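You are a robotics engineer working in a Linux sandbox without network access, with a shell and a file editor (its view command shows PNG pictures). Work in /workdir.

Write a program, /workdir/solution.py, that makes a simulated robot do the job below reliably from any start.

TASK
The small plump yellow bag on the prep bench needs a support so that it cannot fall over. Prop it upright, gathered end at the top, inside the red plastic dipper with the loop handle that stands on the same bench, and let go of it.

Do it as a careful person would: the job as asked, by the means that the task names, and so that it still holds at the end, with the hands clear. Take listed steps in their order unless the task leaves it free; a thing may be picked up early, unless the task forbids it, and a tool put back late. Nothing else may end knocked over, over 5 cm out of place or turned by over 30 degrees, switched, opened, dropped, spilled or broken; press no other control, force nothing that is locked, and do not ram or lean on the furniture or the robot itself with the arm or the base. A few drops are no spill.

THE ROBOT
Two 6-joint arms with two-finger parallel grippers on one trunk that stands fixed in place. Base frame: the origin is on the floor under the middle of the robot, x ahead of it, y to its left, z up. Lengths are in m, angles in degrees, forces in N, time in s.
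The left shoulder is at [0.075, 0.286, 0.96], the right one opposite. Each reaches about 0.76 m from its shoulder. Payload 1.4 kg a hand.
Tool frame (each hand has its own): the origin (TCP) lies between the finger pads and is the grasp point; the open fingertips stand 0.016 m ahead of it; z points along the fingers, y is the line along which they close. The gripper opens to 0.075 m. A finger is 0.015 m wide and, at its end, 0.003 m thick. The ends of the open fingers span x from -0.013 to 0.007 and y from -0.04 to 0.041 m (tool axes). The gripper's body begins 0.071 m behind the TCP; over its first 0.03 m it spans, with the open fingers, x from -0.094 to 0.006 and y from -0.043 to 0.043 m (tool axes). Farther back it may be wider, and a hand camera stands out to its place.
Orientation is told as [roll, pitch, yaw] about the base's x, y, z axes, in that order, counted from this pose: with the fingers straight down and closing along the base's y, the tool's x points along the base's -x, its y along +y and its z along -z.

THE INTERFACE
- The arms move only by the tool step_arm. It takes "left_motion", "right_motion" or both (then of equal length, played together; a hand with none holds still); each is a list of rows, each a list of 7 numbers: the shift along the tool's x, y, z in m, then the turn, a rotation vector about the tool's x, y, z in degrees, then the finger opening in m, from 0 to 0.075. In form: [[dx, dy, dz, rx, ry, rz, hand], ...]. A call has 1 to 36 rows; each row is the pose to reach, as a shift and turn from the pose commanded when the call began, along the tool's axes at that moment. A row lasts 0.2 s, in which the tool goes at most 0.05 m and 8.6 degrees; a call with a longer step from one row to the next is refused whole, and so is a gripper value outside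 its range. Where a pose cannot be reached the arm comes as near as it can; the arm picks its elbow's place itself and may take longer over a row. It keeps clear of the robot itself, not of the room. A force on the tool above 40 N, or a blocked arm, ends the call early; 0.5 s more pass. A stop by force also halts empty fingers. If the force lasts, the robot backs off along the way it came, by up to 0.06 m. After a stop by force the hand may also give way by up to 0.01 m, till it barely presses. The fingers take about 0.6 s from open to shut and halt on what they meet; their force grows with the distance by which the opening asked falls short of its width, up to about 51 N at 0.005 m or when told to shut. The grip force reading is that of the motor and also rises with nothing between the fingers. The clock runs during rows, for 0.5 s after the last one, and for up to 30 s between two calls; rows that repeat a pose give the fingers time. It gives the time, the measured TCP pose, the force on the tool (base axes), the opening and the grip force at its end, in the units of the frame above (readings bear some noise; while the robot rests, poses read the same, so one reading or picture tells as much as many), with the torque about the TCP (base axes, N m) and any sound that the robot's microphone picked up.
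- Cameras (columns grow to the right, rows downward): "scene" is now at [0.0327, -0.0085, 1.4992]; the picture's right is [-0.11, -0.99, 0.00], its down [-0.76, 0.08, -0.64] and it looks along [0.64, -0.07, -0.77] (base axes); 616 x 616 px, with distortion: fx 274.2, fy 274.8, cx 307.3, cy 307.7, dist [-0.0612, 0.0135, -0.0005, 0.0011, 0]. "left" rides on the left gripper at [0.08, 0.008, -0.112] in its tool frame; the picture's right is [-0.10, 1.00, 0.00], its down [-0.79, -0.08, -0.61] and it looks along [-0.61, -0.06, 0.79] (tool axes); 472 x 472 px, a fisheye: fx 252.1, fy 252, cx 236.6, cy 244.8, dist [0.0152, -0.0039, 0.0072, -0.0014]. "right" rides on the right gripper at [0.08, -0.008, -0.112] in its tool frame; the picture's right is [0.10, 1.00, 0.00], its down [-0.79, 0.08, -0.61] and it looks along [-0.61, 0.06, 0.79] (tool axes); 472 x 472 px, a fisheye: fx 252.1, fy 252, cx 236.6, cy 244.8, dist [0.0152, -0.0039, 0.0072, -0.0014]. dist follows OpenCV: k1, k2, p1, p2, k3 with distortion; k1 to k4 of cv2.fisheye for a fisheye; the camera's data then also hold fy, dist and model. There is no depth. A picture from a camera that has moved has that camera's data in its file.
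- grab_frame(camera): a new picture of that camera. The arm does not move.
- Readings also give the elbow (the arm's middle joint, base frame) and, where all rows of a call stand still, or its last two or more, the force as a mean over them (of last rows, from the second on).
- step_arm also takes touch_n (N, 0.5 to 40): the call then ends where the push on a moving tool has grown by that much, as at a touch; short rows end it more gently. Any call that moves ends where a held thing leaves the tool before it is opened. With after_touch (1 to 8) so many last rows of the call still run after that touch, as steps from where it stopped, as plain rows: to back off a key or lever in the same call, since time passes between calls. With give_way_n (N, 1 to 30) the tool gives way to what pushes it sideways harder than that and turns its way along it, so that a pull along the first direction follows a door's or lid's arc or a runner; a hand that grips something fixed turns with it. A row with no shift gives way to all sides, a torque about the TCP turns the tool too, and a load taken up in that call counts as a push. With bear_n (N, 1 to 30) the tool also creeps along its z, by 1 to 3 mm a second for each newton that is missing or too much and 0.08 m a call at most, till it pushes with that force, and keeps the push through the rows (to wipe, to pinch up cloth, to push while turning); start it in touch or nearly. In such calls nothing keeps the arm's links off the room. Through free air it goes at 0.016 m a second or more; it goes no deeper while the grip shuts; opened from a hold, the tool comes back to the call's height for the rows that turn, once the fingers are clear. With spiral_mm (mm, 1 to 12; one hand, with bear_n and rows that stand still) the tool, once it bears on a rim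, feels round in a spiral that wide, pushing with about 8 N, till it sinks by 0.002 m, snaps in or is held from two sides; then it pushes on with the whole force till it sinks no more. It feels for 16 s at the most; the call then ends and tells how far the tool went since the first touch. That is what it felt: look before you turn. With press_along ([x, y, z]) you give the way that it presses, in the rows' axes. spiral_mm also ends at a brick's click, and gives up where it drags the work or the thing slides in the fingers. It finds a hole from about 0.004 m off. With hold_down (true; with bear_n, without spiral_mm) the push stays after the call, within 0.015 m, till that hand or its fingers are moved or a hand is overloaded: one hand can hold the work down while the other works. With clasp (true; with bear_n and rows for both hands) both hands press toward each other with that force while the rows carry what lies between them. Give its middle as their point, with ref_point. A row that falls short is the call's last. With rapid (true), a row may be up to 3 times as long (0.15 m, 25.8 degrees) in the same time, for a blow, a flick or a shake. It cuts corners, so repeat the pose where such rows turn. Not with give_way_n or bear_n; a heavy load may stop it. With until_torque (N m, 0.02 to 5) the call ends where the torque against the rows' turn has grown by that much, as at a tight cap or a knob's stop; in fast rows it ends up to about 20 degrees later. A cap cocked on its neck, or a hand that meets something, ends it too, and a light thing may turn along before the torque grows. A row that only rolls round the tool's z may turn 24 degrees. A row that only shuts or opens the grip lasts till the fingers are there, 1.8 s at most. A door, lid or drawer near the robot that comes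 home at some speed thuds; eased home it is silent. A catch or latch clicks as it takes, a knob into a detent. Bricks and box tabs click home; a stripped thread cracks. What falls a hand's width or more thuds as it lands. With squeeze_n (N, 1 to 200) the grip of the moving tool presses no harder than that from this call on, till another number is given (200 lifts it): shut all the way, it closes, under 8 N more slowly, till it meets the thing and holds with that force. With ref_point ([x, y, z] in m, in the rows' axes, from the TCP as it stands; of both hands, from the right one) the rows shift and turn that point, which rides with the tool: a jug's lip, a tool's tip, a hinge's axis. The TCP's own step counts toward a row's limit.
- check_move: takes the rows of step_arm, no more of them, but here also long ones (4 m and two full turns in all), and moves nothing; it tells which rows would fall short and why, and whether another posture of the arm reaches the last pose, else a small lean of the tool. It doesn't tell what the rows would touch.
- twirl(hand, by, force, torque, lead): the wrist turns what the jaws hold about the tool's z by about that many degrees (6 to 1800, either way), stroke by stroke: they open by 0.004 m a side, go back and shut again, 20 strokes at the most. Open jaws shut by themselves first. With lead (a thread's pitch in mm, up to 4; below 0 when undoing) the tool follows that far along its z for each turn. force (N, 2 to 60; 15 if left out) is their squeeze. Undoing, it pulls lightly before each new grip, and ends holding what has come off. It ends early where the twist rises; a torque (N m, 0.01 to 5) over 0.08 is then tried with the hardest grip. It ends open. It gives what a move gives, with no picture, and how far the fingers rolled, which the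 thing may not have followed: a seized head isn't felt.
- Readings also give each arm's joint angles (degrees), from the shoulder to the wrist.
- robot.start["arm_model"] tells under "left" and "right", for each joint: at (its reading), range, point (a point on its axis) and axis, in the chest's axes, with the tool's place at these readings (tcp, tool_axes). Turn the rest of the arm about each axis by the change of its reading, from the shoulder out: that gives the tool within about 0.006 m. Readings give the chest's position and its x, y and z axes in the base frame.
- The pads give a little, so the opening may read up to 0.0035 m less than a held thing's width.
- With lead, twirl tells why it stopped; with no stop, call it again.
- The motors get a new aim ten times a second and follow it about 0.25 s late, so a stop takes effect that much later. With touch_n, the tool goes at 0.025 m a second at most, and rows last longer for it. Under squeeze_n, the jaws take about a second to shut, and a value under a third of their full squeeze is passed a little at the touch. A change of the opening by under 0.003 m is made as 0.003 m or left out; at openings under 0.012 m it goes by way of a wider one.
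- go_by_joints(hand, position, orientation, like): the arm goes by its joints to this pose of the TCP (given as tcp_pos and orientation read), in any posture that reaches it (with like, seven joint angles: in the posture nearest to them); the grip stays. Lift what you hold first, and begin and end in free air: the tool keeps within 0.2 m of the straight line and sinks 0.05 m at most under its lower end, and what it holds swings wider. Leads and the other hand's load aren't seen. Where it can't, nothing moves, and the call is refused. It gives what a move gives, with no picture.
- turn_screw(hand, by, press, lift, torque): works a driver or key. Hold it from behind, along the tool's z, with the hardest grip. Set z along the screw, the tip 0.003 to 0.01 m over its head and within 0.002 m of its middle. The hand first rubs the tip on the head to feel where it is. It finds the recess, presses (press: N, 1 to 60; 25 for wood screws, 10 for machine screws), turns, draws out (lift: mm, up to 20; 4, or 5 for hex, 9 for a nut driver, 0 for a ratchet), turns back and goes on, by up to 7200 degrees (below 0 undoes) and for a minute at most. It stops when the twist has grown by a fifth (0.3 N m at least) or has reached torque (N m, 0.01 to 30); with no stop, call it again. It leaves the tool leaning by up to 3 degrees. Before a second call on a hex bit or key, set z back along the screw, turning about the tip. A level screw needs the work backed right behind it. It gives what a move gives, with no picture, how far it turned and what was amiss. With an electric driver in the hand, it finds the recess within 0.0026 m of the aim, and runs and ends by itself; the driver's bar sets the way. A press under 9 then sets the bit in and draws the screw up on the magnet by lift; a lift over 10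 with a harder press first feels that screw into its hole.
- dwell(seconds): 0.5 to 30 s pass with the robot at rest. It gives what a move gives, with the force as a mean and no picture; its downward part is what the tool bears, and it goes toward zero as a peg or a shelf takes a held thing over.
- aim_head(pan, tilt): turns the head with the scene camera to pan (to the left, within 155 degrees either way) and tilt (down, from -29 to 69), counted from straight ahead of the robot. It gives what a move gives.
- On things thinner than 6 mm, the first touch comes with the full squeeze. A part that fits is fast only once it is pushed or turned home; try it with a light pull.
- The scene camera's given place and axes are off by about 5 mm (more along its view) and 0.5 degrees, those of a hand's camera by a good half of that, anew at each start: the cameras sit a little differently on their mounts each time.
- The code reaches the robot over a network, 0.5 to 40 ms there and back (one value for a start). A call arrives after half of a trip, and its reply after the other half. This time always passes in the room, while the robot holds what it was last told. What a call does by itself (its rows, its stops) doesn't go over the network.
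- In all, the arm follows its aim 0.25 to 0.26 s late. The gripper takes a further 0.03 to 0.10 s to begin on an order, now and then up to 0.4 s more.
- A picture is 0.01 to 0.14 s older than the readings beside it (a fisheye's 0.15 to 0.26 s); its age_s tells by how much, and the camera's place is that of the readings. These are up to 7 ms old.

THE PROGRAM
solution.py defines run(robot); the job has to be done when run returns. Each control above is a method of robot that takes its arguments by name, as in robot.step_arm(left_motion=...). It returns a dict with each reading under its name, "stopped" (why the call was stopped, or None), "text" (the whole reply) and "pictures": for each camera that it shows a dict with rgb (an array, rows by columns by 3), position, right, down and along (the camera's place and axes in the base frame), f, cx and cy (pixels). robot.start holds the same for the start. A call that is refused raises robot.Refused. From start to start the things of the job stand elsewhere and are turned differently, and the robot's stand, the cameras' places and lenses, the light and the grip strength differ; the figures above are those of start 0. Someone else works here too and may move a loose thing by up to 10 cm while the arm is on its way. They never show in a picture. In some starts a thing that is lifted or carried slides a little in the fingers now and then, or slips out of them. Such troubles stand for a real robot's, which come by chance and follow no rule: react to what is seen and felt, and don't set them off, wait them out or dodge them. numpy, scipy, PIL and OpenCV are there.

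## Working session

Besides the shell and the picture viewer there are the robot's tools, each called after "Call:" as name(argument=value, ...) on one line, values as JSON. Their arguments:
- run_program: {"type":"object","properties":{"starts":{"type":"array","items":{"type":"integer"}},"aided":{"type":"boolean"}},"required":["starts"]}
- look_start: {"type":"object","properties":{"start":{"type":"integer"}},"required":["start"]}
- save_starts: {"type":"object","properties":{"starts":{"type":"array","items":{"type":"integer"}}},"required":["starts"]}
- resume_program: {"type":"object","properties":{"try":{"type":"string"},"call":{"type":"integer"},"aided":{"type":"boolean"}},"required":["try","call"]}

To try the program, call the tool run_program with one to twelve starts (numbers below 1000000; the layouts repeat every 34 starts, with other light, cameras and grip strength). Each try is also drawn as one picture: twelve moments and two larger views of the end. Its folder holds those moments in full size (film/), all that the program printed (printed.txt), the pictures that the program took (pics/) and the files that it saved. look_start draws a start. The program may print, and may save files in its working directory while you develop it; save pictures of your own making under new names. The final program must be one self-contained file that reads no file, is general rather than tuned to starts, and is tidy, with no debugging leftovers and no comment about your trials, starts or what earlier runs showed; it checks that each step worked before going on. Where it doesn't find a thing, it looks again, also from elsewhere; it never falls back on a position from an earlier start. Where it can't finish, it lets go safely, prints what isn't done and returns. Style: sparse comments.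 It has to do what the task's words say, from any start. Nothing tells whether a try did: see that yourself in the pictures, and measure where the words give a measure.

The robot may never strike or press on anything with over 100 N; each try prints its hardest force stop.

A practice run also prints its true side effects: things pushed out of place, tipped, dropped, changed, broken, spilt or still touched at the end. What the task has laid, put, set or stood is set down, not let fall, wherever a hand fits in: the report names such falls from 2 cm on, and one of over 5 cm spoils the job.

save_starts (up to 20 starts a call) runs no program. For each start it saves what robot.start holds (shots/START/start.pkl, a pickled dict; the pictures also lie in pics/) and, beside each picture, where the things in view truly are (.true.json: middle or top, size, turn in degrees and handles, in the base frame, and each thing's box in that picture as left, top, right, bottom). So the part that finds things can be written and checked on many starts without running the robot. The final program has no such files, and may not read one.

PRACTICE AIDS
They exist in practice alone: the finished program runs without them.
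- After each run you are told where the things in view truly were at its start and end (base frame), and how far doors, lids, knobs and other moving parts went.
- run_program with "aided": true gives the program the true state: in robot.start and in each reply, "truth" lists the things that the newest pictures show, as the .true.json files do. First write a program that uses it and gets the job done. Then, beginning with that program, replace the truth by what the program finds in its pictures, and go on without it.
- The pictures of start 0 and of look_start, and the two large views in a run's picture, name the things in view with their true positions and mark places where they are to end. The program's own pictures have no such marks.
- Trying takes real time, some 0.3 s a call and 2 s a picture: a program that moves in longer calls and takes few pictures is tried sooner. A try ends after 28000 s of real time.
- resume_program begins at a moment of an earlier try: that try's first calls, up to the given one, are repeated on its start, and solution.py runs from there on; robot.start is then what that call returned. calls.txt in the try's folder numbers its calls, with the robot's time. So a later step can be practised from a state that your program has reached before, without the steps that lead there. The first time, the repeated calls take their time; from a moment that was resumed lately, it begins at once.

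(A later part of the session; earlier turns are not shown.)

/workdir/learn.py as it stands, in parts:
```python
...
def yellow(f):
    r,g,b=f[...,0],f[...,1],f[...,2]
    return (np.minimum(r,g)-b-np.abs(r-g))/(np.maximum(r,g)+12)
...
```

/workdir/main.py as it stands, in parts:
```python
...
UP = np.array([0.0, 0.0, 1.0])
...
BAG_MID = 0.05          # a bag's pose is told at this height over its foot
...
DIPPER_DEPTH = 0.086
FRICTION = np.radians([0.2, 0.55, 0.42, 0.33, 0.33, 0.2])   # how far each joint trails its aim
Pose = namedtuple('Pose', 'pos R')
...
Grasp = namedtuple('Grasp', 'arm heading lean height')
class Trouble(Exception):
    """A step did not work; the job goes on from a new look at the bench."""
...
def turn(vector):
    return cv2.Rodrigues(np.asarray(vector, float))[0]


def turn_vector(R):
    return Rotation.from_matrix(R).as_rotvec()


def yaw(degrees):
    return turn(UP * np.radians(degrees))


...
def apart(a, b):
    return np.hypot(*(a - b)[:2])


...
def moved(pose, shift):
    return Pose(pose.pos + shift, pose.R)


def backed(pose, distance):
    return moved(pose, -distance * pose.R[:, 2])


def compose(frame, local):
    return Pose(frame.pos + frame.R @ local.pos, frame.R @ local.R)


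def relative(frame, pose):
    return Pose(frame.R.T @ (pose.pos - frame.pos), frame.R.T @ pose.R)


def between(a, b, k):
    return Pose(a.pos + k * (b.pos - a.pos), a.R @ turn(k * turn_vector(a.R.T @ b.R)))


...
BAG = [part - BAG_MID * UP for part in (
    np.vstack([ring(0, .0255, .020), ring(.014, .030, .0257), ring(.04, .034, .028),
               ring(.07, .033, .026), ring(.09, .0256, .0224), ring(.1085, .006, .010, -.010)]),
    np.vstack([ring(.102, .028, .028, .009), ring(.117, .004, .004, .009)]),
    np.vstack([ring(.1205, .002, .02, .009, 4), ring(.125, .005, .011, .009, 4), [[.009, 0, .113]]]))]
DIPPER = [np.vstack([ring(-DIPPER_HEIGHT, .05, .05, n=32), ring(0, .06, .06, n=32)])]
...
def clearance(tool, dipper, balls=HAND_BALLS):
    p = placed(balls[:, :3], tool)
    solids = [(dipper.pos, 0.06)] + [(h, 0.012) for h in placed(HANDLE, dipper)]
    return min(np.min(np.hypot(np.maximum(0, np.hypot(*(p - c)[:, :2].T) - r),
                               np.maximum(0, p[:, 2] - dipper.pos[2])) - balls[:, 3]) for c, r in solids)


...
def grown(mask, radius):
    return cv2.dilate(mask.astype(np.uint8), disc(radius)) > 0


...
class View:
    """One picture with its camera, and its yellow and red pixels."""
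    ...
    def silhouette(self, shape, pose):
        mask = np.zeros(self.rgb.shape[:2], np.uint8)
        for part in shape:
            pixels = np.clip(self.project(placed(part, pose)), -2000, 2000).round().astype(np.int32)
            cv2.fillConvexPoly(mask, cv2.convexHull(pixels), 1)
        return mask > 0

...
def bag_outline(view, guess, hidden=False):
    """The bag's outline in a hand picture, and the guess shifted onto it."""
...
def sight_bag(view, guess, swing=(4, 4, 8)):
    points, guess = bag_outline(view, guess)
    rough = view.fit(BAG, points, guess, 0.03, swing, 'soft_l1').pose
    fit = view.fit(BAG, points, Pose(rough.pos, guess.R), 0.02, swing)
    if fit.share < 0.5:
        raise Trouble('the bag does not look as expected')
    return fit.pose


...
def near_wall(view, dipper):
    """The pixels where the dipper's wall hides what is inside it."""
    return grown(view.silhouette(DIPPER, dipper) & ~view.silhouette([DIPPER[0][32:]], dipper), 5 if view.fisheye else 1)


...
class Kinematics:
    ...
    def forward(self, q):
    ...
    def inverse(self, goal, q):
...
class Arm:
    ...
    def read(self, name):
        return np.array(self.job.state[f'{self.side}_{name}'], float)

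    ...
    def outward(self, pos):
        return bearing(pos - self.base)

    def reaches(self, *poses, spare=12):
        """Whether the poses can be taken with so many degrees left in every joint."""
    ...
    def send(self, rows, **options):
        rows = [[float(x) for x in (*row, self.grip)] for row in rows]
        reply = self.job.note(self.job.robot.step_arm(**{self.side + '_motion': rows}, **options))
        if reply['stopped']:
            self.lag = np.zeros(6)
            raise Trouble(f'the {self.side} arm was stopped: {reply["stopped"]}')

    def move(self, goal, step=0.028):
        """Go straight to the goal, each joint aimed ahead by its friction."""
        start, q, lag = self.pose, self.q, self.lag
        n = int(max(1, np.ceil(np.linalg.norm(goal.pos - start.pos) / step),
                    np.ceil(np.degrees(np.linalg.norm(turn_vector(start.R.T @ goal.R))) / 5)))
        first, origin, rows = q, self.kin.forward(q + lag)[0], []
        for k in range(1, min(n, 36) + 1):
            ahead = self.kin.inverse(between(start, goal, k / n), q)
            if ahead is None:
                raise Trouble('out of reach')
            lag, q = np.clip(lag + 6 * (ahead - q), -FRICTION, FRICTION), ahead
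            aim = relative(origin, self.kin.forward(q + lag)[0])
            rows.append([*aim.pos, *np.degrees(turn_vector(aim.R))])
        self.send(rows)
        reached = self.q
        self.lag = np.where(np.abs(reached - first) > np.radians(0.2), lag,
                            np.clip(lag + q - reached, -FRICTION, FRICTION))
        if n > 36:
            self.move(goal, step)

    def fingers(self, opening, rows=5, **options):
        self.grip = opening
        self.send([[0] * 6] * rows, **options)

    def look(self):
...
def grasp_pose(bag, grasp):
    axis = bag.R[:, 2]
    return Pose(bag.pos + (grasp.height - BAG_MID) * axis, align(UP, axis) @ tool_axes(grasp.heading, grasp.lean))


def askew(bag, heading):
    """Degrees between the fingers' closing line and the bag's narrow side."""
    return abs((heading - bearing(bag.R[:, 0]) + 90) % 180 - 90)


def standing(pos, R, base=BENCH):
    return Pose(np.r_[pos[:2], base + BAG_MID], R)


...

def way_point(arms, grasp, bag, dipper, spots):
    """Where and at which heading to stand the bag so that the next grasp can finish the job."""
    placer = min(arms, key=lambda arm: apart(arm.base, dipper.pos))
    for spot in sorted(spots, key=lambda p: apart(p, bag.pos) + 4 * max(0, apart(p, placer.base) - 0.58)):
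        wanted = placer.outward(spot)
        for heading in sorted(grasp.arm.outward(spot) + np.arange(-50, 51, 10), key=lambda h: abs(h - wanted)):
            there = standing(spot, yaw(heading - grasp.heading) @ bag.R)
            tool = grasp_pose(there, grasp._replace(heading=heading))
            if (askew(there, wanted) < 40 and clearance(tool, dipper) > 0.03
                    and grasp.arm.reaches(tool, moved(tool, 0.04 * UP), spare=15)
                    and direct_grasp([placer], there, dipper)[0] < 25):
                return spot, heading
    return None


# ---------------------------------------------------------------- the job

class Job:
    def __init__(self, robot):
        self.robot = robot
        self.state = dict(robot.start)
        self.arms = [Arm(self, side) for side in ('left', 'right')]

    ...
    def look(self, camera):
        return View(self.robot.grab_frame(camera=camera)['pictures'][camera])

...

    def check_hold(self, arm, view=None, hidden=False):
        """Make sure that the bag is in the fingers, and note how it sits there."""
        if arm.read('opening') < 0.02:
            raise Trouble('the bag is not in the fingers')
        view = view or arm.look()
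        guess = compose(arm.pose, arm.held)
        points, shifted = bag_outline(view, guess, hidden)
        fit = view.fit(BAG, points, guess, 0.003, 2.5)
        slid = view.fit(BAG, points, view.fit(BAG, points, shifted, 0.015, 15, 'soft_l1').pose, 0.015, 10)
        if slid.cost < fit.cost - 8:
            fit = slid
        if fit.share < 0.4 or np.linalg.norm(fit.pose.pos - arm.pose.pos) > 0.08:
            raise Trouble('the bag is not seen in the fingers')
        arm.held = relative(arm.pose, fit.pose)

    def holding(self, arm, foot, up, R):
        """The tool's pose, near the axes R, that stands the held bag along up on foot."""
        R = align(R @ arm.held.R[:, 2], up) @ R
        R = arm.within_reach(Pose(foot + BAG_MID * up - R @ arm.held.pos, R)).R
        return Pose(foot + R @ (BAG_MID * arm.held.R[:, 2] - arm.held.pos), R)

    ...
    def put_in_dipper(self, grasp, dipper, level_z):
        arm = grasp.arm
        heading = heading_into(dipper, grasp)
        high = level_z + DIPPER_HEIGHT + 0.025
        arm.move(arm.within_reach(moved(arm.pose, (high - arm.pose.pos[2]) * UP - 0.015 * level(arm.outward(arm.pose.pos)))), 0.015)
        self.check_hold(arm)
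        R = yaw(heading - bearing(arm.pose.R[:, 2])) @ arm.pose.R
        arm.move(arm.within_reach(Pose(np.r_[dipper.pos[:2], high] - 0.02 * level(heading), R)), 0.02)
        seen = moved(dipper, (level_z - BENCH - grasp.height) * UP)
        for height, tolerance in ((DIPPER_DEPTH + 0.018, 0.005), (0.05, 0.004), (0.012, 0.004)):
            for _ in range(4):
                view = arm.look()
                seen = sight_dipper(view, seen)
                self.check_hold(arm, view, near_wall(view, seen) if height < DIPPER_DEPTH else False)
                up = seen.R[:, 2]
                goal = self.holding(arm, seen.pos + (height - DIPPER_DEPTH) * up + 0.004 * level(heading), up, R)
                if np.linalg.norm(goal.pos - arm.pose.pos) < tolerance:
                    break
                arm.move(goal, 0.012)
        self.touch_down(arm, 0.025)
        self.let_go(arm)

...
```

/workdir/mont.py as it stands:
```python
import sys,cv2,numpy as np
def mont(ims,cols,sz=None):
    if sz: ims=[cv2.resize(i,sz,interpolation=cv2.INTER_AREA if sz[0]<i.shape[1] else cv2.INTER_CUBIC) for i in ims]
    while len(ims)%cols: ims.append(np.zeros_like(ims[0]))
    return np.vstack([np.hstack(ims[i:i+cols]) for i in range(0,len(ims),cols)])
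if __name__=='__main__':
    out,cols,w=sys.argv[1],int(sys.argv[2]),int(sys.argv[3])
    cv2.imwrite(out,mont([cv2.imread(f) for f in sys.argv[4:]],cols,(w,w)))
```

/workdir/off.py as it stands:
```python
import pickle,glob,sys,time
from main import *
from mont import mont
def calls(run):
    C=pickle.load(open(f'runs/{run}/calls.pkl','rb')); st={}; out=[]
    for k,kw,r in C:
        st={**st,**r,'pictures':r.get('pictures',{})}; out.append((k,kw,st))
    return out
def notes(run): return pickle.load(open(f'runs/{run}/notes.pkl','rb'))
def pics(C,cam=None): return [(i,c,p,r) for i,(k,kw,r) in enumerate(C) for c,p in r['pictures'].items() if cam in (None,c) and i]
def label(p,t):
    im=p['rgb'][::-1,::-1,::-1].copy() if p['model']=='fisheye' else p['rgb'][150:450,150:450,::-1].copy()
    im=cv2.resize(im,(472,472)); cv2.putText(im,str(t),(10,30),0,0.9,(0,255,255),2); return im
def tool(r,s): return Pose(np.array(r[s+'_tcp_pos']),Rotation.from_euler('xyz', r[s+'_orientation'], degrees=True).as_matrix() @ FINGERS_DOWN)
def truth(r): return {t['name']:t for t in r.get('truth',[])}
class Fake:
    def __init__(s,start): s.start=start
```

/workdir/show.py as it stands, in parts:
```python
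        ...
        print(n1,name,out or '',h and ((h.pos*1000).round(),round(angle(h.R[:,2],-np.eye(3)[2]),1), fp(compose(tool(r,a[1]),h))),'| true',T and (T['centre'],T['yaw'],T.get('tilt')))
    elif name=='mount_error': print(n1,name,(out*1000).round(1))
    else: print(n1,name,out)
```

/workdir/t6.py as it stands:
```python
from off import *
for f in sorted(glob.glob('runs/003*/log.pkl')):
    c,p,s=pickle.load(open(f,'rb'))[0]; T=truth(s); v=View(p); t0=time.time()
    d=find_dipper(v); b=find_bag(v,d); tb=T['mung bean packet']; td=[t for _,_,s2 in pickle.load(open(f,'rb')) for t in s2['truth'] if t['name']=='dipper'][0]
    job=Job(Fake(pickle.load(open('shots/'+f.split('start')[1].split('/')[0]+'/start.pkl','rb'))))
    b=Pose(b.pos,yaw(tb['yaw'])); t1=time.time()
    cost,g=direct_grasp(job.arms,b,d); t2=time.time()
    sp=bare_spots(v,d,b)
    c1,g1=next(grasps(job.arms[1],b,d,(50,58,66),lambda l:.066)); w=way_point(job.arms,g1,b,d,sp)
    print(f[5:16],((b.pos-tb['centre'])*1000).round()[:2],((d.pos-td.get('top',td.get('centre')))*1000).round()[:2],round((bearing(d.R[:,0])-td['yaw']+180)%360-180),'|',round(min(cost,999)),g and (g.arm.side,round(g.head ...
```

View /workdir/v/m1.png

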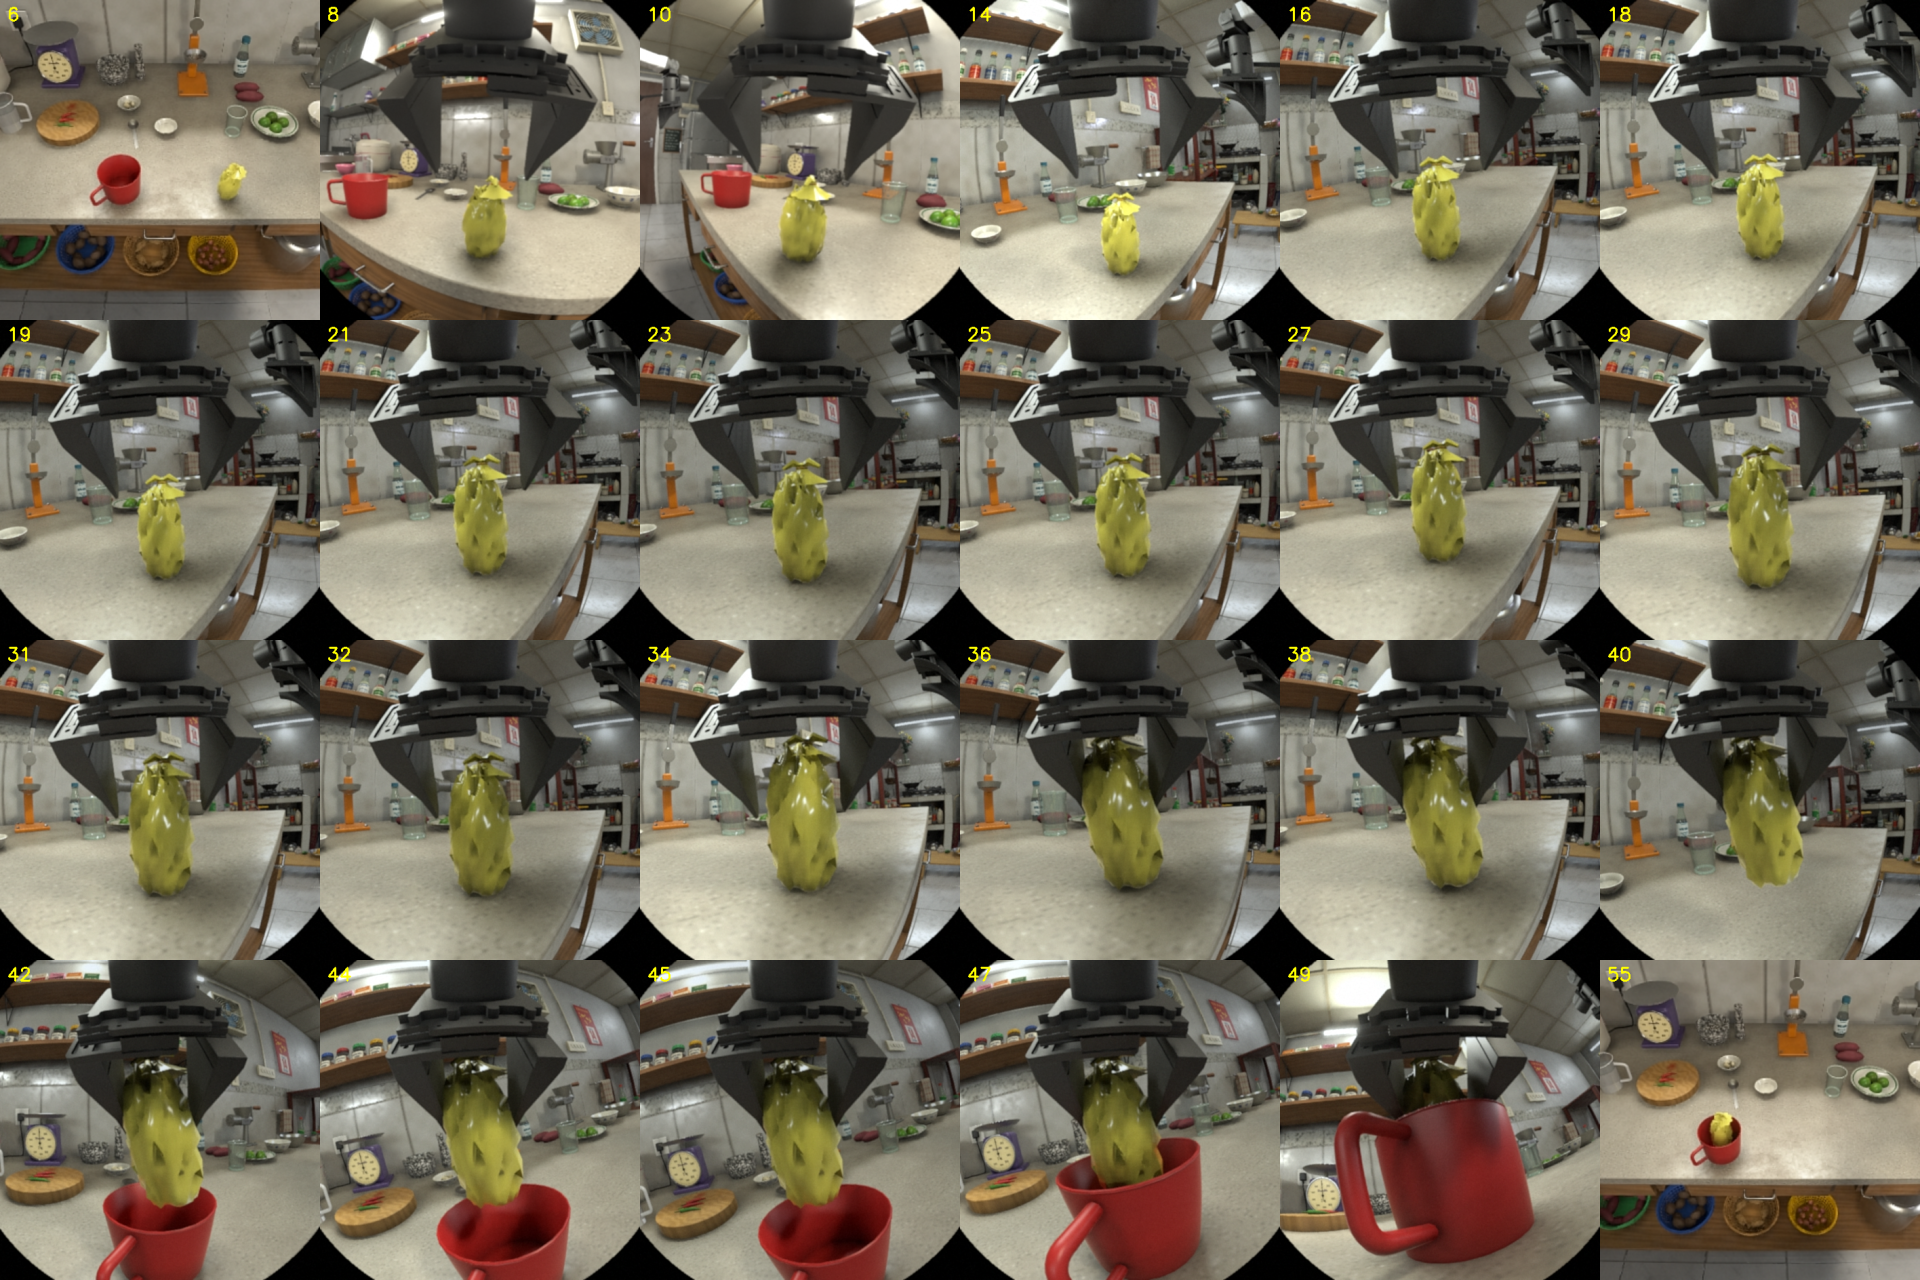

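```bash
cd /workdir && cat > jl.py <<'E'
from off import *
np.set_printoptions(linewidth=200,suppress=True,precision=2,sign=' ',floatmode='fixed')
def jl(run,side):
    C=calls(run); job=Job(Fake(C[0][2])); arm=[a for a in job.arms if a.side==side][0]
    cmd=arm.pose; q0=arm.q; c0=q0
    for i,(k,kw,r) in enumerate(C):
        if k!='step_arm' or side+'_motion' not in kw: continue
        row=np.array(kw[side+'_motion'][-1]); cmd=compose(cmd,Pose(row[:3],turn(np.radians(row[3:6]))))
        job.state=r; q=arm.q; qc=arm.kin.inverse(cmd,q)
        if qc is None: print(i,'ik'); continue
        yield i,np.degrees(qc-c0),np.degrees(q-q0),np.degrees(qc-q),len(kw[side+'_motion']),r
        q0=q; c0=qc
if __name__=='__main__':
    for i,dc,dq,lag,n,r in jl(sys.argv[1],sys.argv[2]): print(i,n,'dcmd',dc,'dq',dq,'lag',lag)
E
python jl.py 005_start0 left; python show.py 005_start12 8
```

```text
1 14 dcmd [-67.68  -6.41  -2.06  -0.82  -4.71 -67.05] dq [-67.52  -7.23  -1.14  -1.16  -4.35 -66.61] lag [-0.16  0.83 -0.92  0.34 -0.36 -0.44]
13 21 dcmd [ 70.38  27.20  -9.18 -59.65   4.82  23.98] dq [ 70.13  27.13  -8.94 -59.09   4.56  23.89] lag [ 0.09  0.90 -1.16 -0.22 -0.10 -0.34]
15 7 dcmd [ -0.58  13.33 -12.59   2.98   0.09  -0.48] dq [ -0.21  13.24 -12.83   2.48   0.16  -0.42] lag [-0.28  0.99 -0.92  0.28 -0.17 -0.39]
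17 1 dcmd [-0.97  0.49 -0.71  0.56 -1.74 -0.22] dq [-0.97  0.52 -0.77  0.36 -1.37 -0.26] lag [-0.28  0.96 -0.86  0.49 -0.54 -0.36]
20 4 dcmd [ 0.26  5.69 -4.36 -3.52  0.78  0.55] dq [ 0.18  5.82 -4.80 -2.52  0.19  0.21] lag [-0.20  0.83 -0.43 -0.52  0.05 -0.01]
22 1 dcmd [-0.32  0.35  0.05 -1.34 -1.06  0.27] dq [-0.23  0.30 -0.00 -1.39 -0.56  0.06] lag [-0.29  0.88 -0.37 -0.47 -0.45  0.20]
24 1 dcmd [-0.18  0.03 -0.10  1.74  0.61 -0.33] dq [-0.28  0.22 -0.17  0.85  0.05 -0.07] lag [-0.18  0.69 -0.30  0.42  0.12 -0.06]
26 1 dcmd [-0.18 -3.65  8.85 -9.15 -1.51  1.04] dq [-0.08 -1.77  8.59 -8.23 -1.03  0.68] lag [-0.28 -1.19 -0.04 -0.50 -0.36  0.30]
28 3 dcmd [  0.22   8.43 -12.97   3.97   0.85   0.18] dq [  0.04   6.36 -12.00   3.03   0.17   0.20] lag [-0.10  0.87 -1.02  0.45  0.31  0.28]
30 2 dcmd [-0.32  1.21 -0.39  0.30 -0.61 -0.50] dq [-0.18  1.23 -1.18  0.95 -0.22 -0.17] lag [-0.24  0.85 -0.23 -0.20 -0.07 -0.05]
33 3 dcmd [  0.45   7.38 -11.45   4.18   0.70   0.43] dq [  0.26   6.81 -10.02   3.11   0.72   0.10] lag [-0.04  1.42 -1.65  0.86 -0.10  0.28]
35 8 dcmd [ 0.00 -0.03  0.06 -0.03  0.00  0.01] dq [ 0.02  0.75 -1.34  0.29  0.52  0.01] lag [-0.07  0.63 -0.25  0.54 -0.61  0.28]
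37 4 dcmd [-0.03 -0.01 -5.85  5.76 -0.03 -0.02] dq [ 0.23  1.16 -5.66  8.10 -0.19  0.03] lag [-0.32 -0.53 -0.44 -1.79 -0.44  0.22]
39 8 dcmd [ -0.20 -13.90   2.60   6.29  -0.10   0.10] dq [ -0.47 -12.56   2.41   6.54  -0.35   0.25] lag [-0.05 -1.88 -0.25 -2.04 -0.20  0.07]
41 15 dcmd [-25.85 -41.88  69.14 -26.69  -0.41   1.72] dq [-25.86 -42.32  68.97 -26.27  -0.38   1.78] lag [-0.04 -1.43 -0.08 -2.46 -0.23  0.01]
43 4 dcmd [  4.61   9.95 -12.91   5.07  11.69  -8.26] dq [  4.37   8.19 -11.19   3.59  11.24  -7.89] lag [ 0.19  0.33 -1.80 -0.98  0.23 -0.36]
46 5 dcmd [ -0.74   2.63  10.17 -12.35  -1.32   0.70] dq [ -0.26   2.98   8.55 -11.03  -0.85   0.06] lag [-0.30 -0.02 -0.18 -2.30 -0.24  0.27]
48 6 dcmd [ -0.14   2.54  30.29 -59.45  -1.08  -3.47] dq [ -0.29   2.50  30.46 -59.19  -1.31  -2.69] lag [-0.14  0.01 -0.36 -2.56 -0.01 -0.51]
50 5 dcmd [ 0.00 -0.01  0.01  0.00  0.00 -0.00] dq [ 0.01 -0.02  0.00 -1.82  0.00 -0.26] lag [-0.15  0.02 -0.35 -0.73 -0.01 -0.26]
51 6 dcmd [  1.35 -13.66   8.59   4.65   1.60   0.55] dq [  0.97 -13.06   8.02   3.06   1.32   0.07] lag [ 0.22 -0.58  0.22  0.86  0.27  0.23]
52 2 dcmd [ 0.00  0.00 -0.00  0.00 -0.00  0.00] dq [ 0.01 -0.13  0.02  0.25  0.02  0.02] lag [ 0.21 -0.45  0.20  0.61  0.25  0.21]
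53 4 dcmd [  2.34 -26.83   8.14  18.75   2.31   0.40] dq [  2.07 -26.84   7.86  18.55   1.92   0.21] lag [ 0.47 -0.44  0.48  0.81  0.63  0.40]
54 15 dcmd [-49.83  20.84 -67.19 118.11 -14.54 -16.38] dq [-49.12  19.82 -66.05 118.54 -14.15 -15.59] lag [-0.23  0.58 -0.66  0.38  0.25 -0.38]
8 sight_bag [ 537 -176  861] yaw 179 tilt 6.5 | true ([0.536, -0.18, 0.857], 177.0, 0)
9 t12 move r goal [ 466 -246  961] h44 l52 err [-2.  -0.9  0.4] 0.4deg F [-5.8, 2.7, -2.0] op 0.0751 g 0.0 
10 sight_bag [ 535 -184  862] yaw -175 tilt 7.4 | true ([0.536, -0.18, 0.857], 177.0, 0)
11 t14 move r goal [ 460 -203  971] h14 l45 err [ 1.8 -0.8  0.6] 0.3deg F [-6.1, -1.5, -2.0] op 0.0751 g 0.1 
12 sight_bag [ 536 -178  858] yaw -178 tilt 5.2 | true ([0.536, -0.18, 0.857], 177.0, 0)
13 t16 move r goal [ 479 -190  923] h13 l50 err [-1.2  1.2  0.3] 0.2deg F [0.3, -0.1, 2.4] op 0.0751 g 0.1 
14 sight_bag [ 538 -177  858] yaw 177 tilt 5.6 | true ([0.536, -0.18, 0.857], 177.0, 0)
15 sight_bag [ 538 -177  858] yaw 176 tilt 5.8 | true ([0.536, -0.18, 0.857], 177.0, 0)
16 t17 move r goal [ 503 -185  902] h13 l51 err [-0.8  0.3 -1. ] 0.5deg F [-4.4, -0.2, 1.0] op 0.0751 g 0.1 
17 sight_bag [ 539 -179  857] yaw 173 tilt 4.8 | true ([0.536, -0.18, 0.857], 177.0, 0)
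18 t18 move r goal [ 504 -187  902] h13 l50 err [0.5 0.2 0.3] 0.3deg F [-4.1, 0.3, 0.0] op 0.0751 g 0.0 
19 sight_bag [ 539 -179  857] yaw 173 tilt 4.4 | true ([0.536, -0.18, 0.857], 177.0, 0)
20 sight_bag [ 539 -179  857] yaw 173 tilt 4.4 | true ([0.536, -0.18, 0.857], 177.0, 0)
21 t19 move r goal [ 523 -183  886] h13 l49 err [ 0.8 -1.3  0.3] 0.2deg F [-4.5, -0.8, 0.1] op 0.0751 g 0.1 
22 sight_bag [ 542 -179  854] yaw 170 tilt 2.5 | true ([0.536, -0.18, 0.857], 177.0, 0)
23 sight_bag [ 541 -179  854] yaw 169 tilt 2.6 | true ([0.536, -0.18, 0.857], 177.0, 0)
24 t21 move r goal [ 541 -179  870] h13 l49 err [0.3 0.3 1.1] 0.3deg F [-3.4, -1.1, 1.6] op 0.0751 g 0.0 
25 sight_bag [ 537 -179  857] yaw 176 tilt 2.3 | true ([0.536, -0.18, 0.857], 177.0, 0)
26 t21 move r goal [ 536 -179  873] h13 l49 err [-1.2  0.2 -5.1] 0.5deg F [8.4, 1.7, -2.0] op 0.0751 g 0.1 
27 sight_bag [ 535 -179  858] yaw -175 tilt 1.1 | true ([0.536, -0.18, 0.857], 177.0, 0)
28 t22 move r goal [ 535 -179  874] h13 l49 err [0.5 0.3 1. ] 0.4deg F [3.9, 0.7, -1.2] op 0.0751 g 0.0 
29 sight_bag [ 536 -178  859] yaw -175 tilt 1.5 | true ([0.536, -0.18, 0.857], 177.0, 0)
31 check_hold  (array([10., -1.,  9.]), np.float64(47.7), '[ 535 -180  860] yaw -174 tilt 2.6') | true ([0.536, -0.182, 0.858], 178.0, 2)
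32 t27 move r goal [ 534 -179  899] h13 l49 err [ -7.4  -1.4 -11.7] 2.6deg F [0.0, -1.6, -5.0] op 0.0534 g 14.7 
33 check_hold  (array([10., -2.,  9.]), np.float64(47.4), '[ 527 -182  873] yaw -174 tilt 2.0') | true ([0.528, -0.184, 0.871], 178.0, 4)
33 take 0.8736
34 t29 move r goal [ 512 -184  989] h13 l47 err [-5.2  0.9 -0.1] 0.3deg F [-0.6, -0.1, -4.4] op 0.0534 g 13.8 
35 check_hold  (array([11., -2.,  9.]), np.float64(47.2), '[ 507 -185  975] yaw -174 tilt 1.6') | true ([0.508, -0.187, 0.973], 178.0, 3)
36 t33 move r goal [525  78 989] h39 l47 err [ 2.3 -1.   4.9] 0.9deg F [-12.1, -9.8, -7.6] op 0.0525 g 16.8 
37 sight_dipper [541  93 897] yaw 15 tilt 2.3 | true None
37 check_hold  (array([11., -1., 15.]), np.float64(41.7), '[532  78 975] yaw -175 tilt 5.3') | true ([0.529, 0.072, 0.976], -159.0, 3)
38 t34 move r goal [539  91 983] h40 l46 err [0.9 0.4 1.2] 0.4deg F [-8.5, -6.5, -5.2] op 0.0525 g 16.4 
39 sight_dipper [543  94 897] yaw 15 tilt 1.5 | true None
39 check_hold  (array([11., -1., 15.]), np.float64(41.5), '[543  92 966] yaw -175 tilt 4.5') | true ([0.541, 0.085, 0.967], -159.0, 4)
40 sight_dipper [544  94 897] yaw 15 tilt 1.5 | true None
40 check_hold  (array([11., -2., 15.]), np.float64(41.4), '[543  92 967] yaw -175 tilt 4.6') | true ([0.541, 0.085, 0.967], -159.0, 4)
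41 t36 move r goal [544  96 929] h39 l43 err [2.  0.3 0.9] 0.2deg F [3.4, 2.3, -0.5] op 0.0525 g 16.6 
42 sight_dipper [541  93 897] yaw 15 tilt 1.6 | true None
42 check_hold  (array([ 8., -1., 16.]), np.float64(40.4), '[550  99 913] yaw -175 tilt 3.3') | true ([0.546, 0.09, 0.913], -160.0, 7)
43 t37 move r goal [540  93 928] h37 l42 err [ -1.7  -0.5 -14.8] 1.7deg F [10.7, 8.6, -1.6] op 0.0525 g 16.4 
44 sight_dipper [540  92 895] yaw 15 tilt 0.9 | true None
44 check_hold  (array([ 3., -2., 15.]), np.float64(39.9), '[545  96 900] yaw -174 tilt 2.3') | true ([0.539, 0.085, 0.895], -159.0, 9)
45 t38 move r goal [536  92 922] h35 l40 err [ 1.5  0.5 10.9] 1.2deg F [-12.1, -10.7, -4.9] op 0.0525 g 16.7 
46 sight_dipper [542  94 908] yaw 15 tilt 1.6 | true None
46 check_hold  (array([-5., -3., 14.]), np.float64(54.9), '[549  98 926] yaw 176 tilt 13.9') | true ([0.539, 0.085, 0.918], -160.0, 8)
47 t39 move r goal [532  89 926] h36 l56 err [-1.9 -2.5 -7.7] 1.1deg F [9.8, 7.8, -2.6] op 0.0525 g 17.1 
48 sight_dipper [539  90 902] yaw 15 tilt 1.1 | true None
48 check_hold  (array([ 8., -1., 24.]), np.float64(83.7), '[544  94 898] yaw -173 tilt 28.5') | true ([0.535, 0.082, 0.898], -159.0, 6)
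49 t41 move r goal [522  80 889] h37 l85 err [ 6.8  6.7 19.9] 2.9deg F [-1.5, 0.9, 2.3] op 0.0522 g 13.8 
50 sight_dipper [539  89 899] yaw 15 tilt 1.4 | true ([0.543, 0.09, 0.804], 14.0, None)
50 check_hold EXC the hand camera does not see the bag None | true ([0.541, 0.091, 0.886], -164.0, 37)
52 t45 move r goal [498  63 937] h38 l88 err [ 0.7  0.8 -2.2] 0.4deg F [5.2, 2.6, -3.4] op 0.0702 g 0.0 
53 let_go None
54 t47 move r goal [ 443   21 1000] h38 l88 err [1.2 0.2 1.6] 0.4deg F [5.4, 4.6, -2.6] op 0.0751 g 0.1 
55 t51 move r goal [ 330 -430 1040] h0 l10 err [-2.8 -1.5 -4.2] 0.4deg F [-6.0, 4.1, -4.7] op 0.0751 g 0.0 
```

```bash
cd /workdir && cat > hv.py <<'E'
from off import *
run=sys.argv[1]; C=calls(run); N=notes(run); lo=int(sys.argv[2]); hi=int(sys.argv[3]) if len(sys.argv)>3 else 999
mounts=dict(zip(('left','right'),[n[4] for n in N if n[0]=='mount_error']))
ims=[]
for i,c,p,r in pics(C):
    if not lo<=i<=hi or c=='scene': continue
    v=View(p); t=tool(r,c); v.pos=v.pos+t.R@mounts[c]; im=v.rgb[:,:,::-1].copy()
    cv2.drawContours(im,cv2.findContours(v.yellow.astype(np.uint8),1,1)[0],-1,(255,0,0),1)
    for name,n0,n1,a,out,ex in N:
        if n1!=i: continue
        pose=None
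        if name=='check_hold' and ex: pose,shape=compose(t,Pose(*ex)),BAG
        if name=='sight_bag' and not isinstance(out,str): pose,shape=Pose(*out),BAG
        if name=='sight_dipper' and not isinstance(out,str): pose,shape=Pose(*out),DIPPER
        if pose: cv2.drawContours(im,cv2.findContours(v.silhouette(shape,pose).astype(np.uint8),1,1)[0],-1,(0,255,0) if shape is DIPPER else (0,0,255),1)
    im=im[::-1,::-1].copy(); cv2.putText(im,str(i),(10,30),0,0.9,(0,255,255),2); ims.append(im)
cv2.imwrite('v/m1.png',mont(ims[:12],4))
E
python hv.py 005_start12 29 50
```

```text
(no output)
```

View /workdir/v/m1.png

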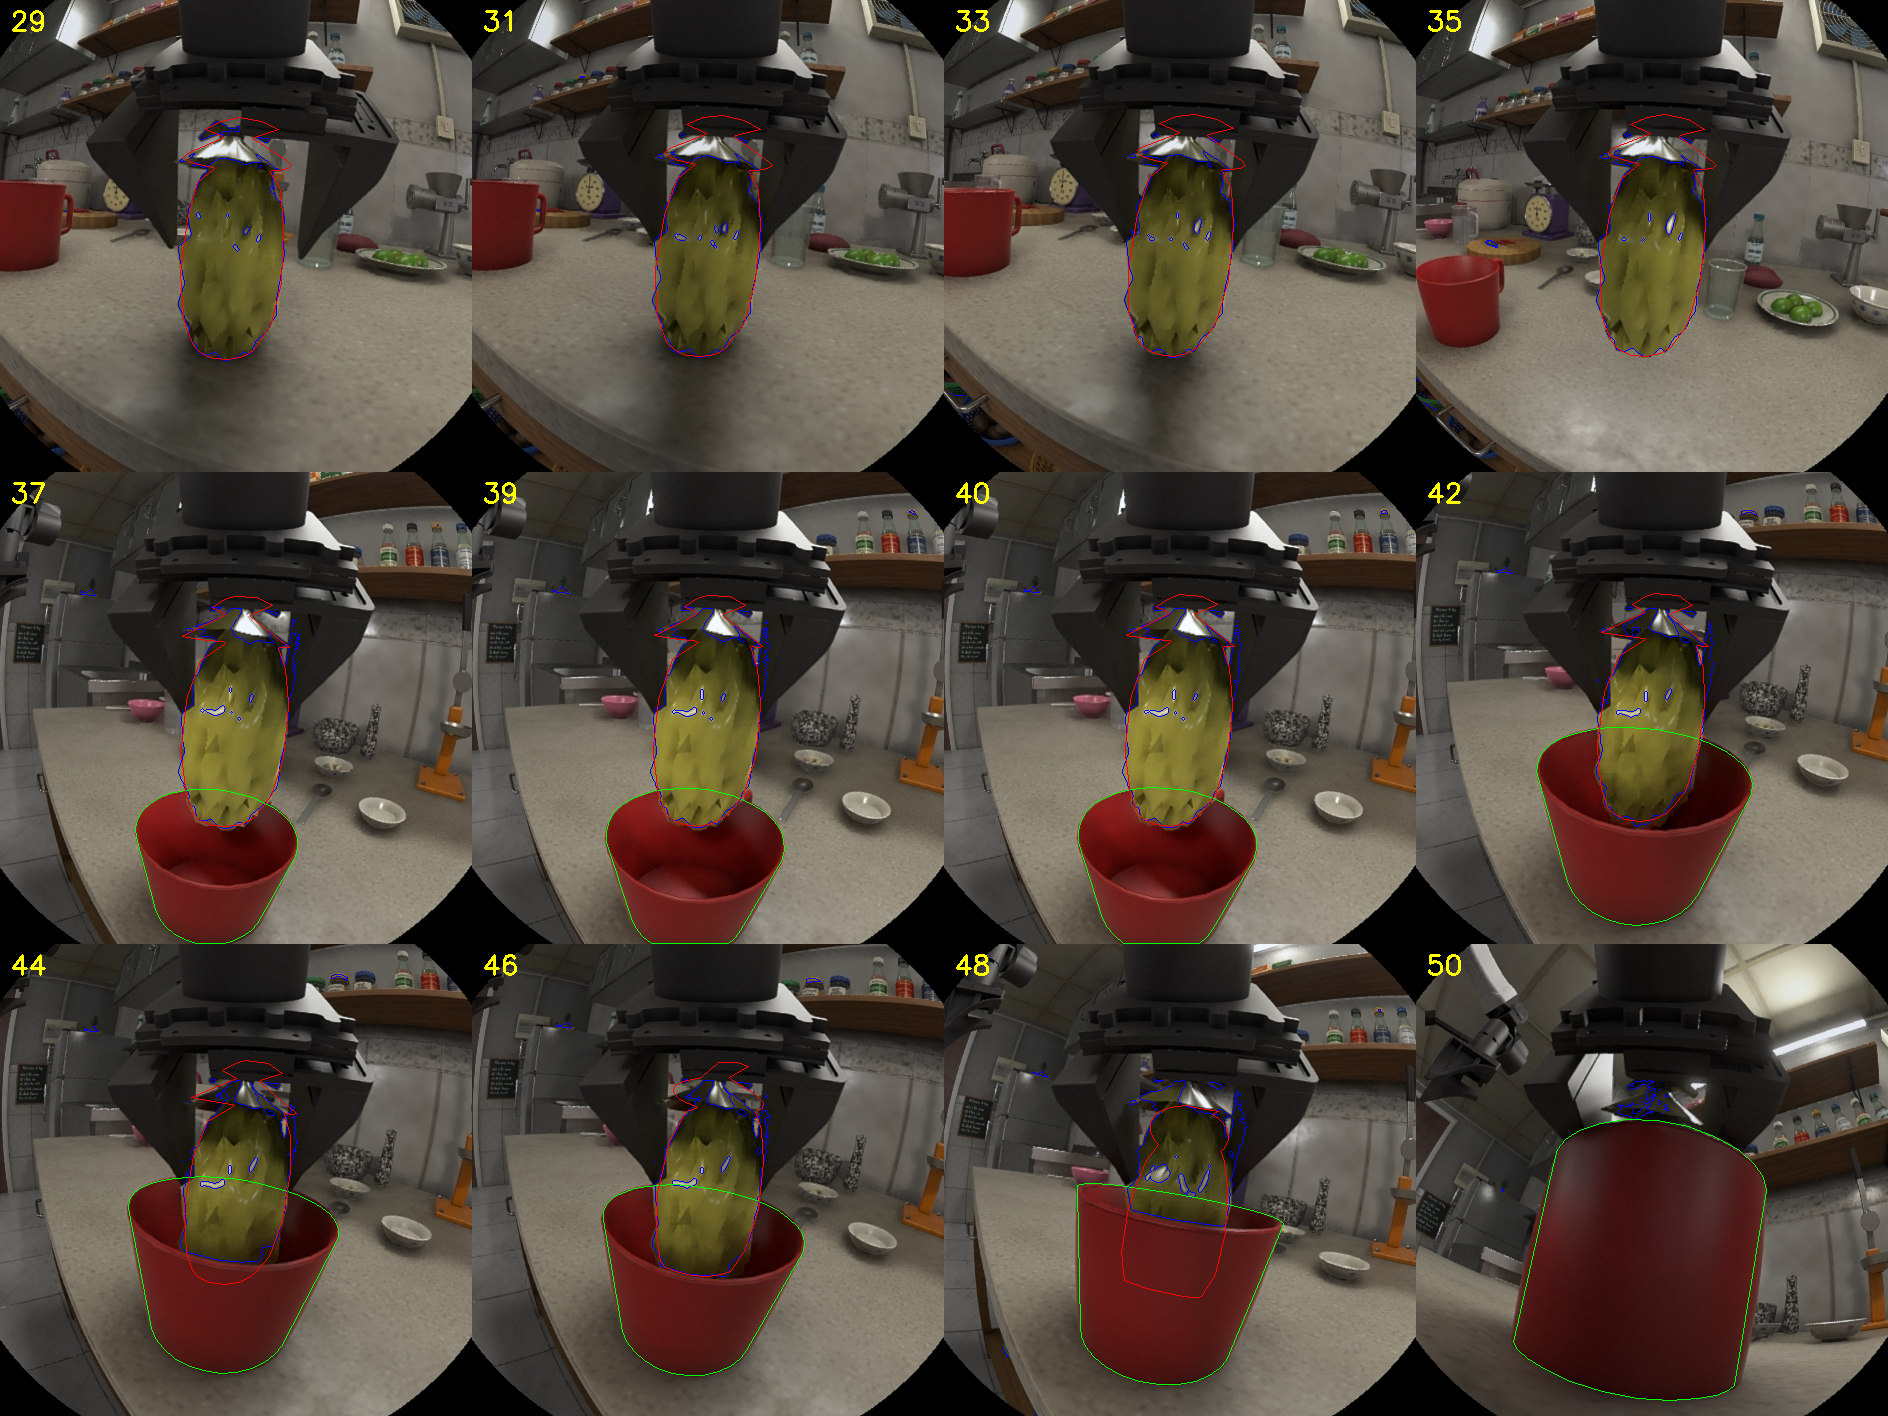

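```bash
cd /workdir && python - <<'E'
s=open('main.py').read()
def rep(a,b,new):
    global s
    i=s.index(a); j=s.index(b,i)
    s=s[:i]+new+s[j:]
rep('    def move(self, goal','    def fingers','''    def path(self, goal, n):
        start, path = self.pose, [self.q]
        for k in range(1, n + 1):
            path.append(self.kin.inverse(between(start, goal, k / n), path[-1]))
            if path[-1] is None:
                raise Trouble('out of reach')
        return np.array(path)

    def move(self, goal, step=0.028):
        """Go straight to the goal, each joint aimed ahead by its friction."""
        way = relative(self.pose, goal)
        n = int(1 + max(np.linalg.norm(way.pos) / step, np.degrees(np.linalg.norm(turn_vector(way.R))) / 5))
        haste = np.abs(np.diff(self.path(goal, n), axis=0)).max() / (6 * step)
        path = self.path(goal, int(np.ceil(n * np.clip(haste, 1, 3))))
        for first in range(0, len(path) - 1, 34):
            self.follow(path[first:first + 35])

    def follow(self, path):
        lag, origin, rows = self.lag, self.kin.forward(self.q + self.lag)[0], []
        for last, q in zip(path, path[1:]):
            lag = np.clip(lag + 6 * (q - last), -FRICTION, FRICTION)
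            aim = relative(origin, self.kin.forward(q + lag)[0])
            rows.append([*aim.pos, *np.degrees(turn_vector(aim.R))])
        self.send(rows + rows[-1:] * 2)
        reached = self.q
        self.lag = np.where(np.abs(reached - path[0]) > np.radians(0.2), lag,
                            np.clip(lag + path[-1] - reached, -FRICTION, FRICTION))

''')
rep('def way_point','# ---------------------------------------------------------------- the job','''def way_point(arms, grasp, bag, dipper, spots):
    """Where and at which heading to stand the bag so that the next grasp can finish the job."""
    placer = min(arms, key=lambda arm: apart(arm.base, dipper.pos))
    options = []
    for spot in spots:
        wanted = placer.outward(spot)
        for off in range(-50, 51, 10):
            heading = grasp.arm.outward(spot) + off
            there = standing(spot, yaw(heading - grasp.heading) @ bag.R)
            tool = grasp_pose(there, grasp._replace(heading=heading))
            room = min(clearance(p, dipper) for p in (tool, backed(grasp_pose(there, Grasp(placer, wanted, 55, 0.07)), 0.03)))
            cost = (max(0, askew(there, wanted) - 10) + 0.2 * abs(off) + 40 * apart(spot, bag.pos) + 1000 * max(0, 0.05 - room)
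                    + 400 * max(0, apart(spot, placer.base) - 0.56) + 300 * max(0, 0.55 - spot[0]))
            if room > 0.02:
                options.append((cost, there, tool, heading))
    for _, there, tool, heading in sorted(options, key=lambda o: o[0])[:150]:
        if grasp.arm.reaches(tool, moved(tool, 0.04 * UP), spare=15):
            return there.pos - BAG_MID * UP, heading
    return None


''')
rep('    def check_hold','    def holding','''    def check_hold(self, arm, view=None):
        """Make sure that the bag is in the fingers, and note how it sits there."""
        if arm.read('opening') < 0.02:
            raise Trouble('the bag is not in the fingers')
        view = view or arm.look()
        guess = compose(arm.pose, arm.held)
        points, shifted = bag_outline(view, guess, grown(view.silhouette(BAG[1:], guess), 20))
        fit = view.fit(BAG, points, guess, [.0015, .0015, .004], 2)
        slid = view.fit(BAG, points, view.fit(BAG, points, shifted, 0.015, 15, 'soft_l1').pose, 0.01, 10)
        if slid.cost < fit.cost - 12:
            fit = slid
        if fit.share < 0.4 or np.linalg.norm(fit.pose.pos - arm.pose.pos) > 0.08:
            raise Trouble('the bag is not seen in the fingers')
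        arm.held = relative(arm.pose, fit.pose)

''')
s=s.replace('''                self.check_hold(arm, view, near_wall(view, seen) if height < DIPPER_DEPTH else False)
''','''                if height > DIPPER_DEPTH:
                    self.check_hold(arm, view)
''')
s=s.replace("        if fit.share < 0.5:\n        raise","XX")
open('main.py','w').write(s)
E
python t6.py; cat main.py dbg.py > solution.py
```

```text
003_start0/ [-6.  6.] [-5.  7.] 2 | 5 ('left', -50, 50, 16) | 22 50 96 (array([ 0.55, -0.05]), -3) [0.1 0.1 0.3]
003_start1/ [24.  4.] [14.  9.] -3 | 999 None | 6 50 67 (array([ 0.55, -0.02]), -20) [0.1 0.2 0.3]
003_start10 [0. 2.] [-1.  5.] 0 | 36 ('left', 3, 60, 32) | 4 50 94 (array([0.55, 0.01]), -18) [0.1 0.1 0.3]
003_start11 [ 9. -3.] [ 4. -1.] 2 | 999 None | 12 58 85 (array([ 0.525, -0.05 ]), -12) [0.1 0.2 0.4]
003_start12 [-3.  1.] [-1.  3.] 2 | 1 ('right', 9, 45, 12) | 4 50 103 (array([ 0.55, -0.11]), -19) [0.1 0.1 0.5]
003_start14 [-4.  7.] [6. 9.] 0 | 14 ('right', 27, 60, 13) | 6 50 60 (array([ 0.575, -0.08 ]), -27) [0.1 0.2 0.3]
003_start17 [ 5. -2.] [ 9. -1.] 3 | 28 ('left', -54, 60, 29) | 26 50 67 (array([0.575, 0.01 ]), -19) [0.1 0.1 0.3]
003_start2/ [ 4. -2.] [-5.  1.] 2 | 5 ('right', -14, 45, 11) | 8 50 77 (array([ 0.525, -0.11 ]), -28) [0.1 0.2 0.5]
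003_start5/ [ 7. -7.] [ 4. -3.] -1 | 10 ('left', -78, 45, 18) | 14 50 98 (array([ 0.55, -0.05]), -23) [0.1 0.1 0.4]
003_start7/ [9. 3.] [8. 4.] 3 | 0 ('left', -44, 45, 9) | 16 50 104 None [0.1 0.1 0.6]
```

Call:
run_program(starts=[1,2,3,4,5,6], aided=true)

```text
start 1: the program ran to its end; ended at 119 s after 100 calls; force stops 0; side effects: none; picture: runs/006_start1/film.png
truly, at the start (base frame, m): mung bean packet middle [0.611, -0.191, 0.857], turned -139.0 degrees; water dipper middle [0.588, 0.138, 0.845], turned -87.0 degrees
truly, at the end (base frame, m): mung bean packet middle [0.593, 0.159, 0.861], turned 171.0 degrees; dipper top [0.587, 0.162, 0.804], turned -87.0 degrees; water dipper middle [0.588, 0.138, 0.845], turned -87.0 degrees
truly, parts that move: spoon drawer slides from 0 (shut) to 315 (open) mm: 0 at the start, 0 to 0 on the way, 0 at the end; utensil drawer slides from 0 (shut) to 315 (open) mm: 0 at the start, 0 to 0 on the way, 0 at the end
plan right [11.035 50.     0.066] 16 999 (array([ 0.55, -0.02,  0.8 ]), np.float64(-20.241423311470236))
plan left [-1.784 45.     0.066] 14 6 None

start 2: the program ran to its end; ended at 55 s after 47 calls; force stops 0; side effects: none; picture: runs/006_start2/film.png
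truly, at the start (base frame, m): mung bean packet middle [0.631, -0.185, 0.857], turned -25.0 degrees; water dipper middle [0.522, 0.07, 0.845], turned -77.0 degrees
truly, at the end (base frame, m): mung bean packet middle [0.523, 0.096, 0.861], turned 21.0 degrees; dipper top [0.518, 0.086, 0.804], turned -70.0 degrees
truly, parts that move: spoon drawer slides from 0 (shut) to 315 (open) mm: 0 at the start, 0 to 0 on the way, 0 at the end; utensil drawer slides from 0 (shut) to 315 (open) mm: 0 at the start, 0 to 0 on the way, 0 at the end
plan right [ 6.484 45.     0.066] 13 1 None
43.9 the dipper does not look as expected

start 3: the program ran to its end; ended at 54 s after 40 calls; force stops 0; side effects: none; picture: runs/006_start3/film.png
truly, at the start (base frame, m): mung bean packet middle [0.516, -0.061, 0.857], turned 155.0 degrees; water dipper middle [0.599, 0.124, 0.845], turned 89.0 degrees
truly, at the end (base frame, m): mung bean packet middle [0.597, 0.12, 0.863], turned -165.0 degrees; dipper top [0.597, 0.098, 0.804], turned 85.0 degrees
truly, parts that move: spoon drawer slides from 0 (shut) to 315 (open) mm: 0 at the start, 0 to 0 on the way, 0 at the end
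plan left [-33.738  45.      0.066] 13 1 None
44.6 the dipper does not look as expected

start 4: the program ran to its end; ended at 64 s after 56 calls; force stops 0; side effects: none; picture: runs/006_start4/film.png
truly, at the start (base frame, m): mung bean packet middle [0.51, -0.067, 0.857], turned -146.0 degrees; water dipper middle [0.577, 0.086, 0.845], turned -4.0 degrees
truly, at the end (base frame, m): mung bean packet middle [0.559, 0.097, 0.861], turned -136.0 degrees; dipper top [0.551, 0.089, 0.804], turned -5.0 degrees
truly, parts that move: spoon drawer slides from 0 (shut) to 315 (open) mm: 0 at the start, 0 to 0 on the way, 0 at the end
plan right [28.487 50.     0.071] 7 4 None

start 5: the program ran to its end; ended at 61 s after 46 calls; force stops 0; side effects: none; picture: runs/006_start5/film.png
truly, at the start (base frame, m): mung bean packet middle [0.508, -0.113, 0.857], turned -96.0 degrees; dipper top [0.541, 0.143, 0.804], turned 66.0 degrees; water dipper middle [0.551, 0.164, 0.845], turned 66.0 degrees
truly, at the end (base frame, m): mung bean packet middle [0.524, 0.145, 0.861], turned -25.0 degrees; dipper top [0.538, 0.141, 0.804], turned 65.0 degrees; water dipper middle [0.548, 0.162, 0.845], turned 65.0 degrees
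truly, parts that move: spoon drawer slides from 0 (shut) to 315 (open) mm: 0 at the start, 0 to 0 on the way, 0 at the end; utensil drawer slides from 0 (shut) to 315 (open) mm: 0 at the start, 0 to 0 on the way, 0 at the end
plan left [-8.269e+01  4.500e+01  6.600e-02] 20 14 None
52.7 the dipper does not look as expected

start 6: the program ran to its end; ended at 52 s after 38 calls; force stops 0; side effects: none; picture: runs/006_start6/film.png
truly, at the start (base frame, m): mung bean packet middle [0.626, -0.229, 0.857], turned -127.0 degrees; water dipper middle [0.565, 0.104, 0.845], turned -71.0 degrees
truly, at the end (base frame, m): mung bean packet middle [0.559, 0.139, 0.861], turned -121.0 degrees; dipper top [0.553, 0.124, 0.804], turned -70.0 degrees; water dipper middle [0.561, 0.102, 0.845], turned -70.0 degrees
truly, parts that move: spoon drawer slides from 0 (shut) to 315 (open) mm: 0 at the start, 0 to 0 on the way, 0 at the end; utensil drawer slides from 0 (shut) to 315 (open) mm: 0 at the start, 0 to 0 on the way, 0 at the end
plan right [41.721 55.     0.076] 14 14 None
38.6 the dipper does not look as expected
```

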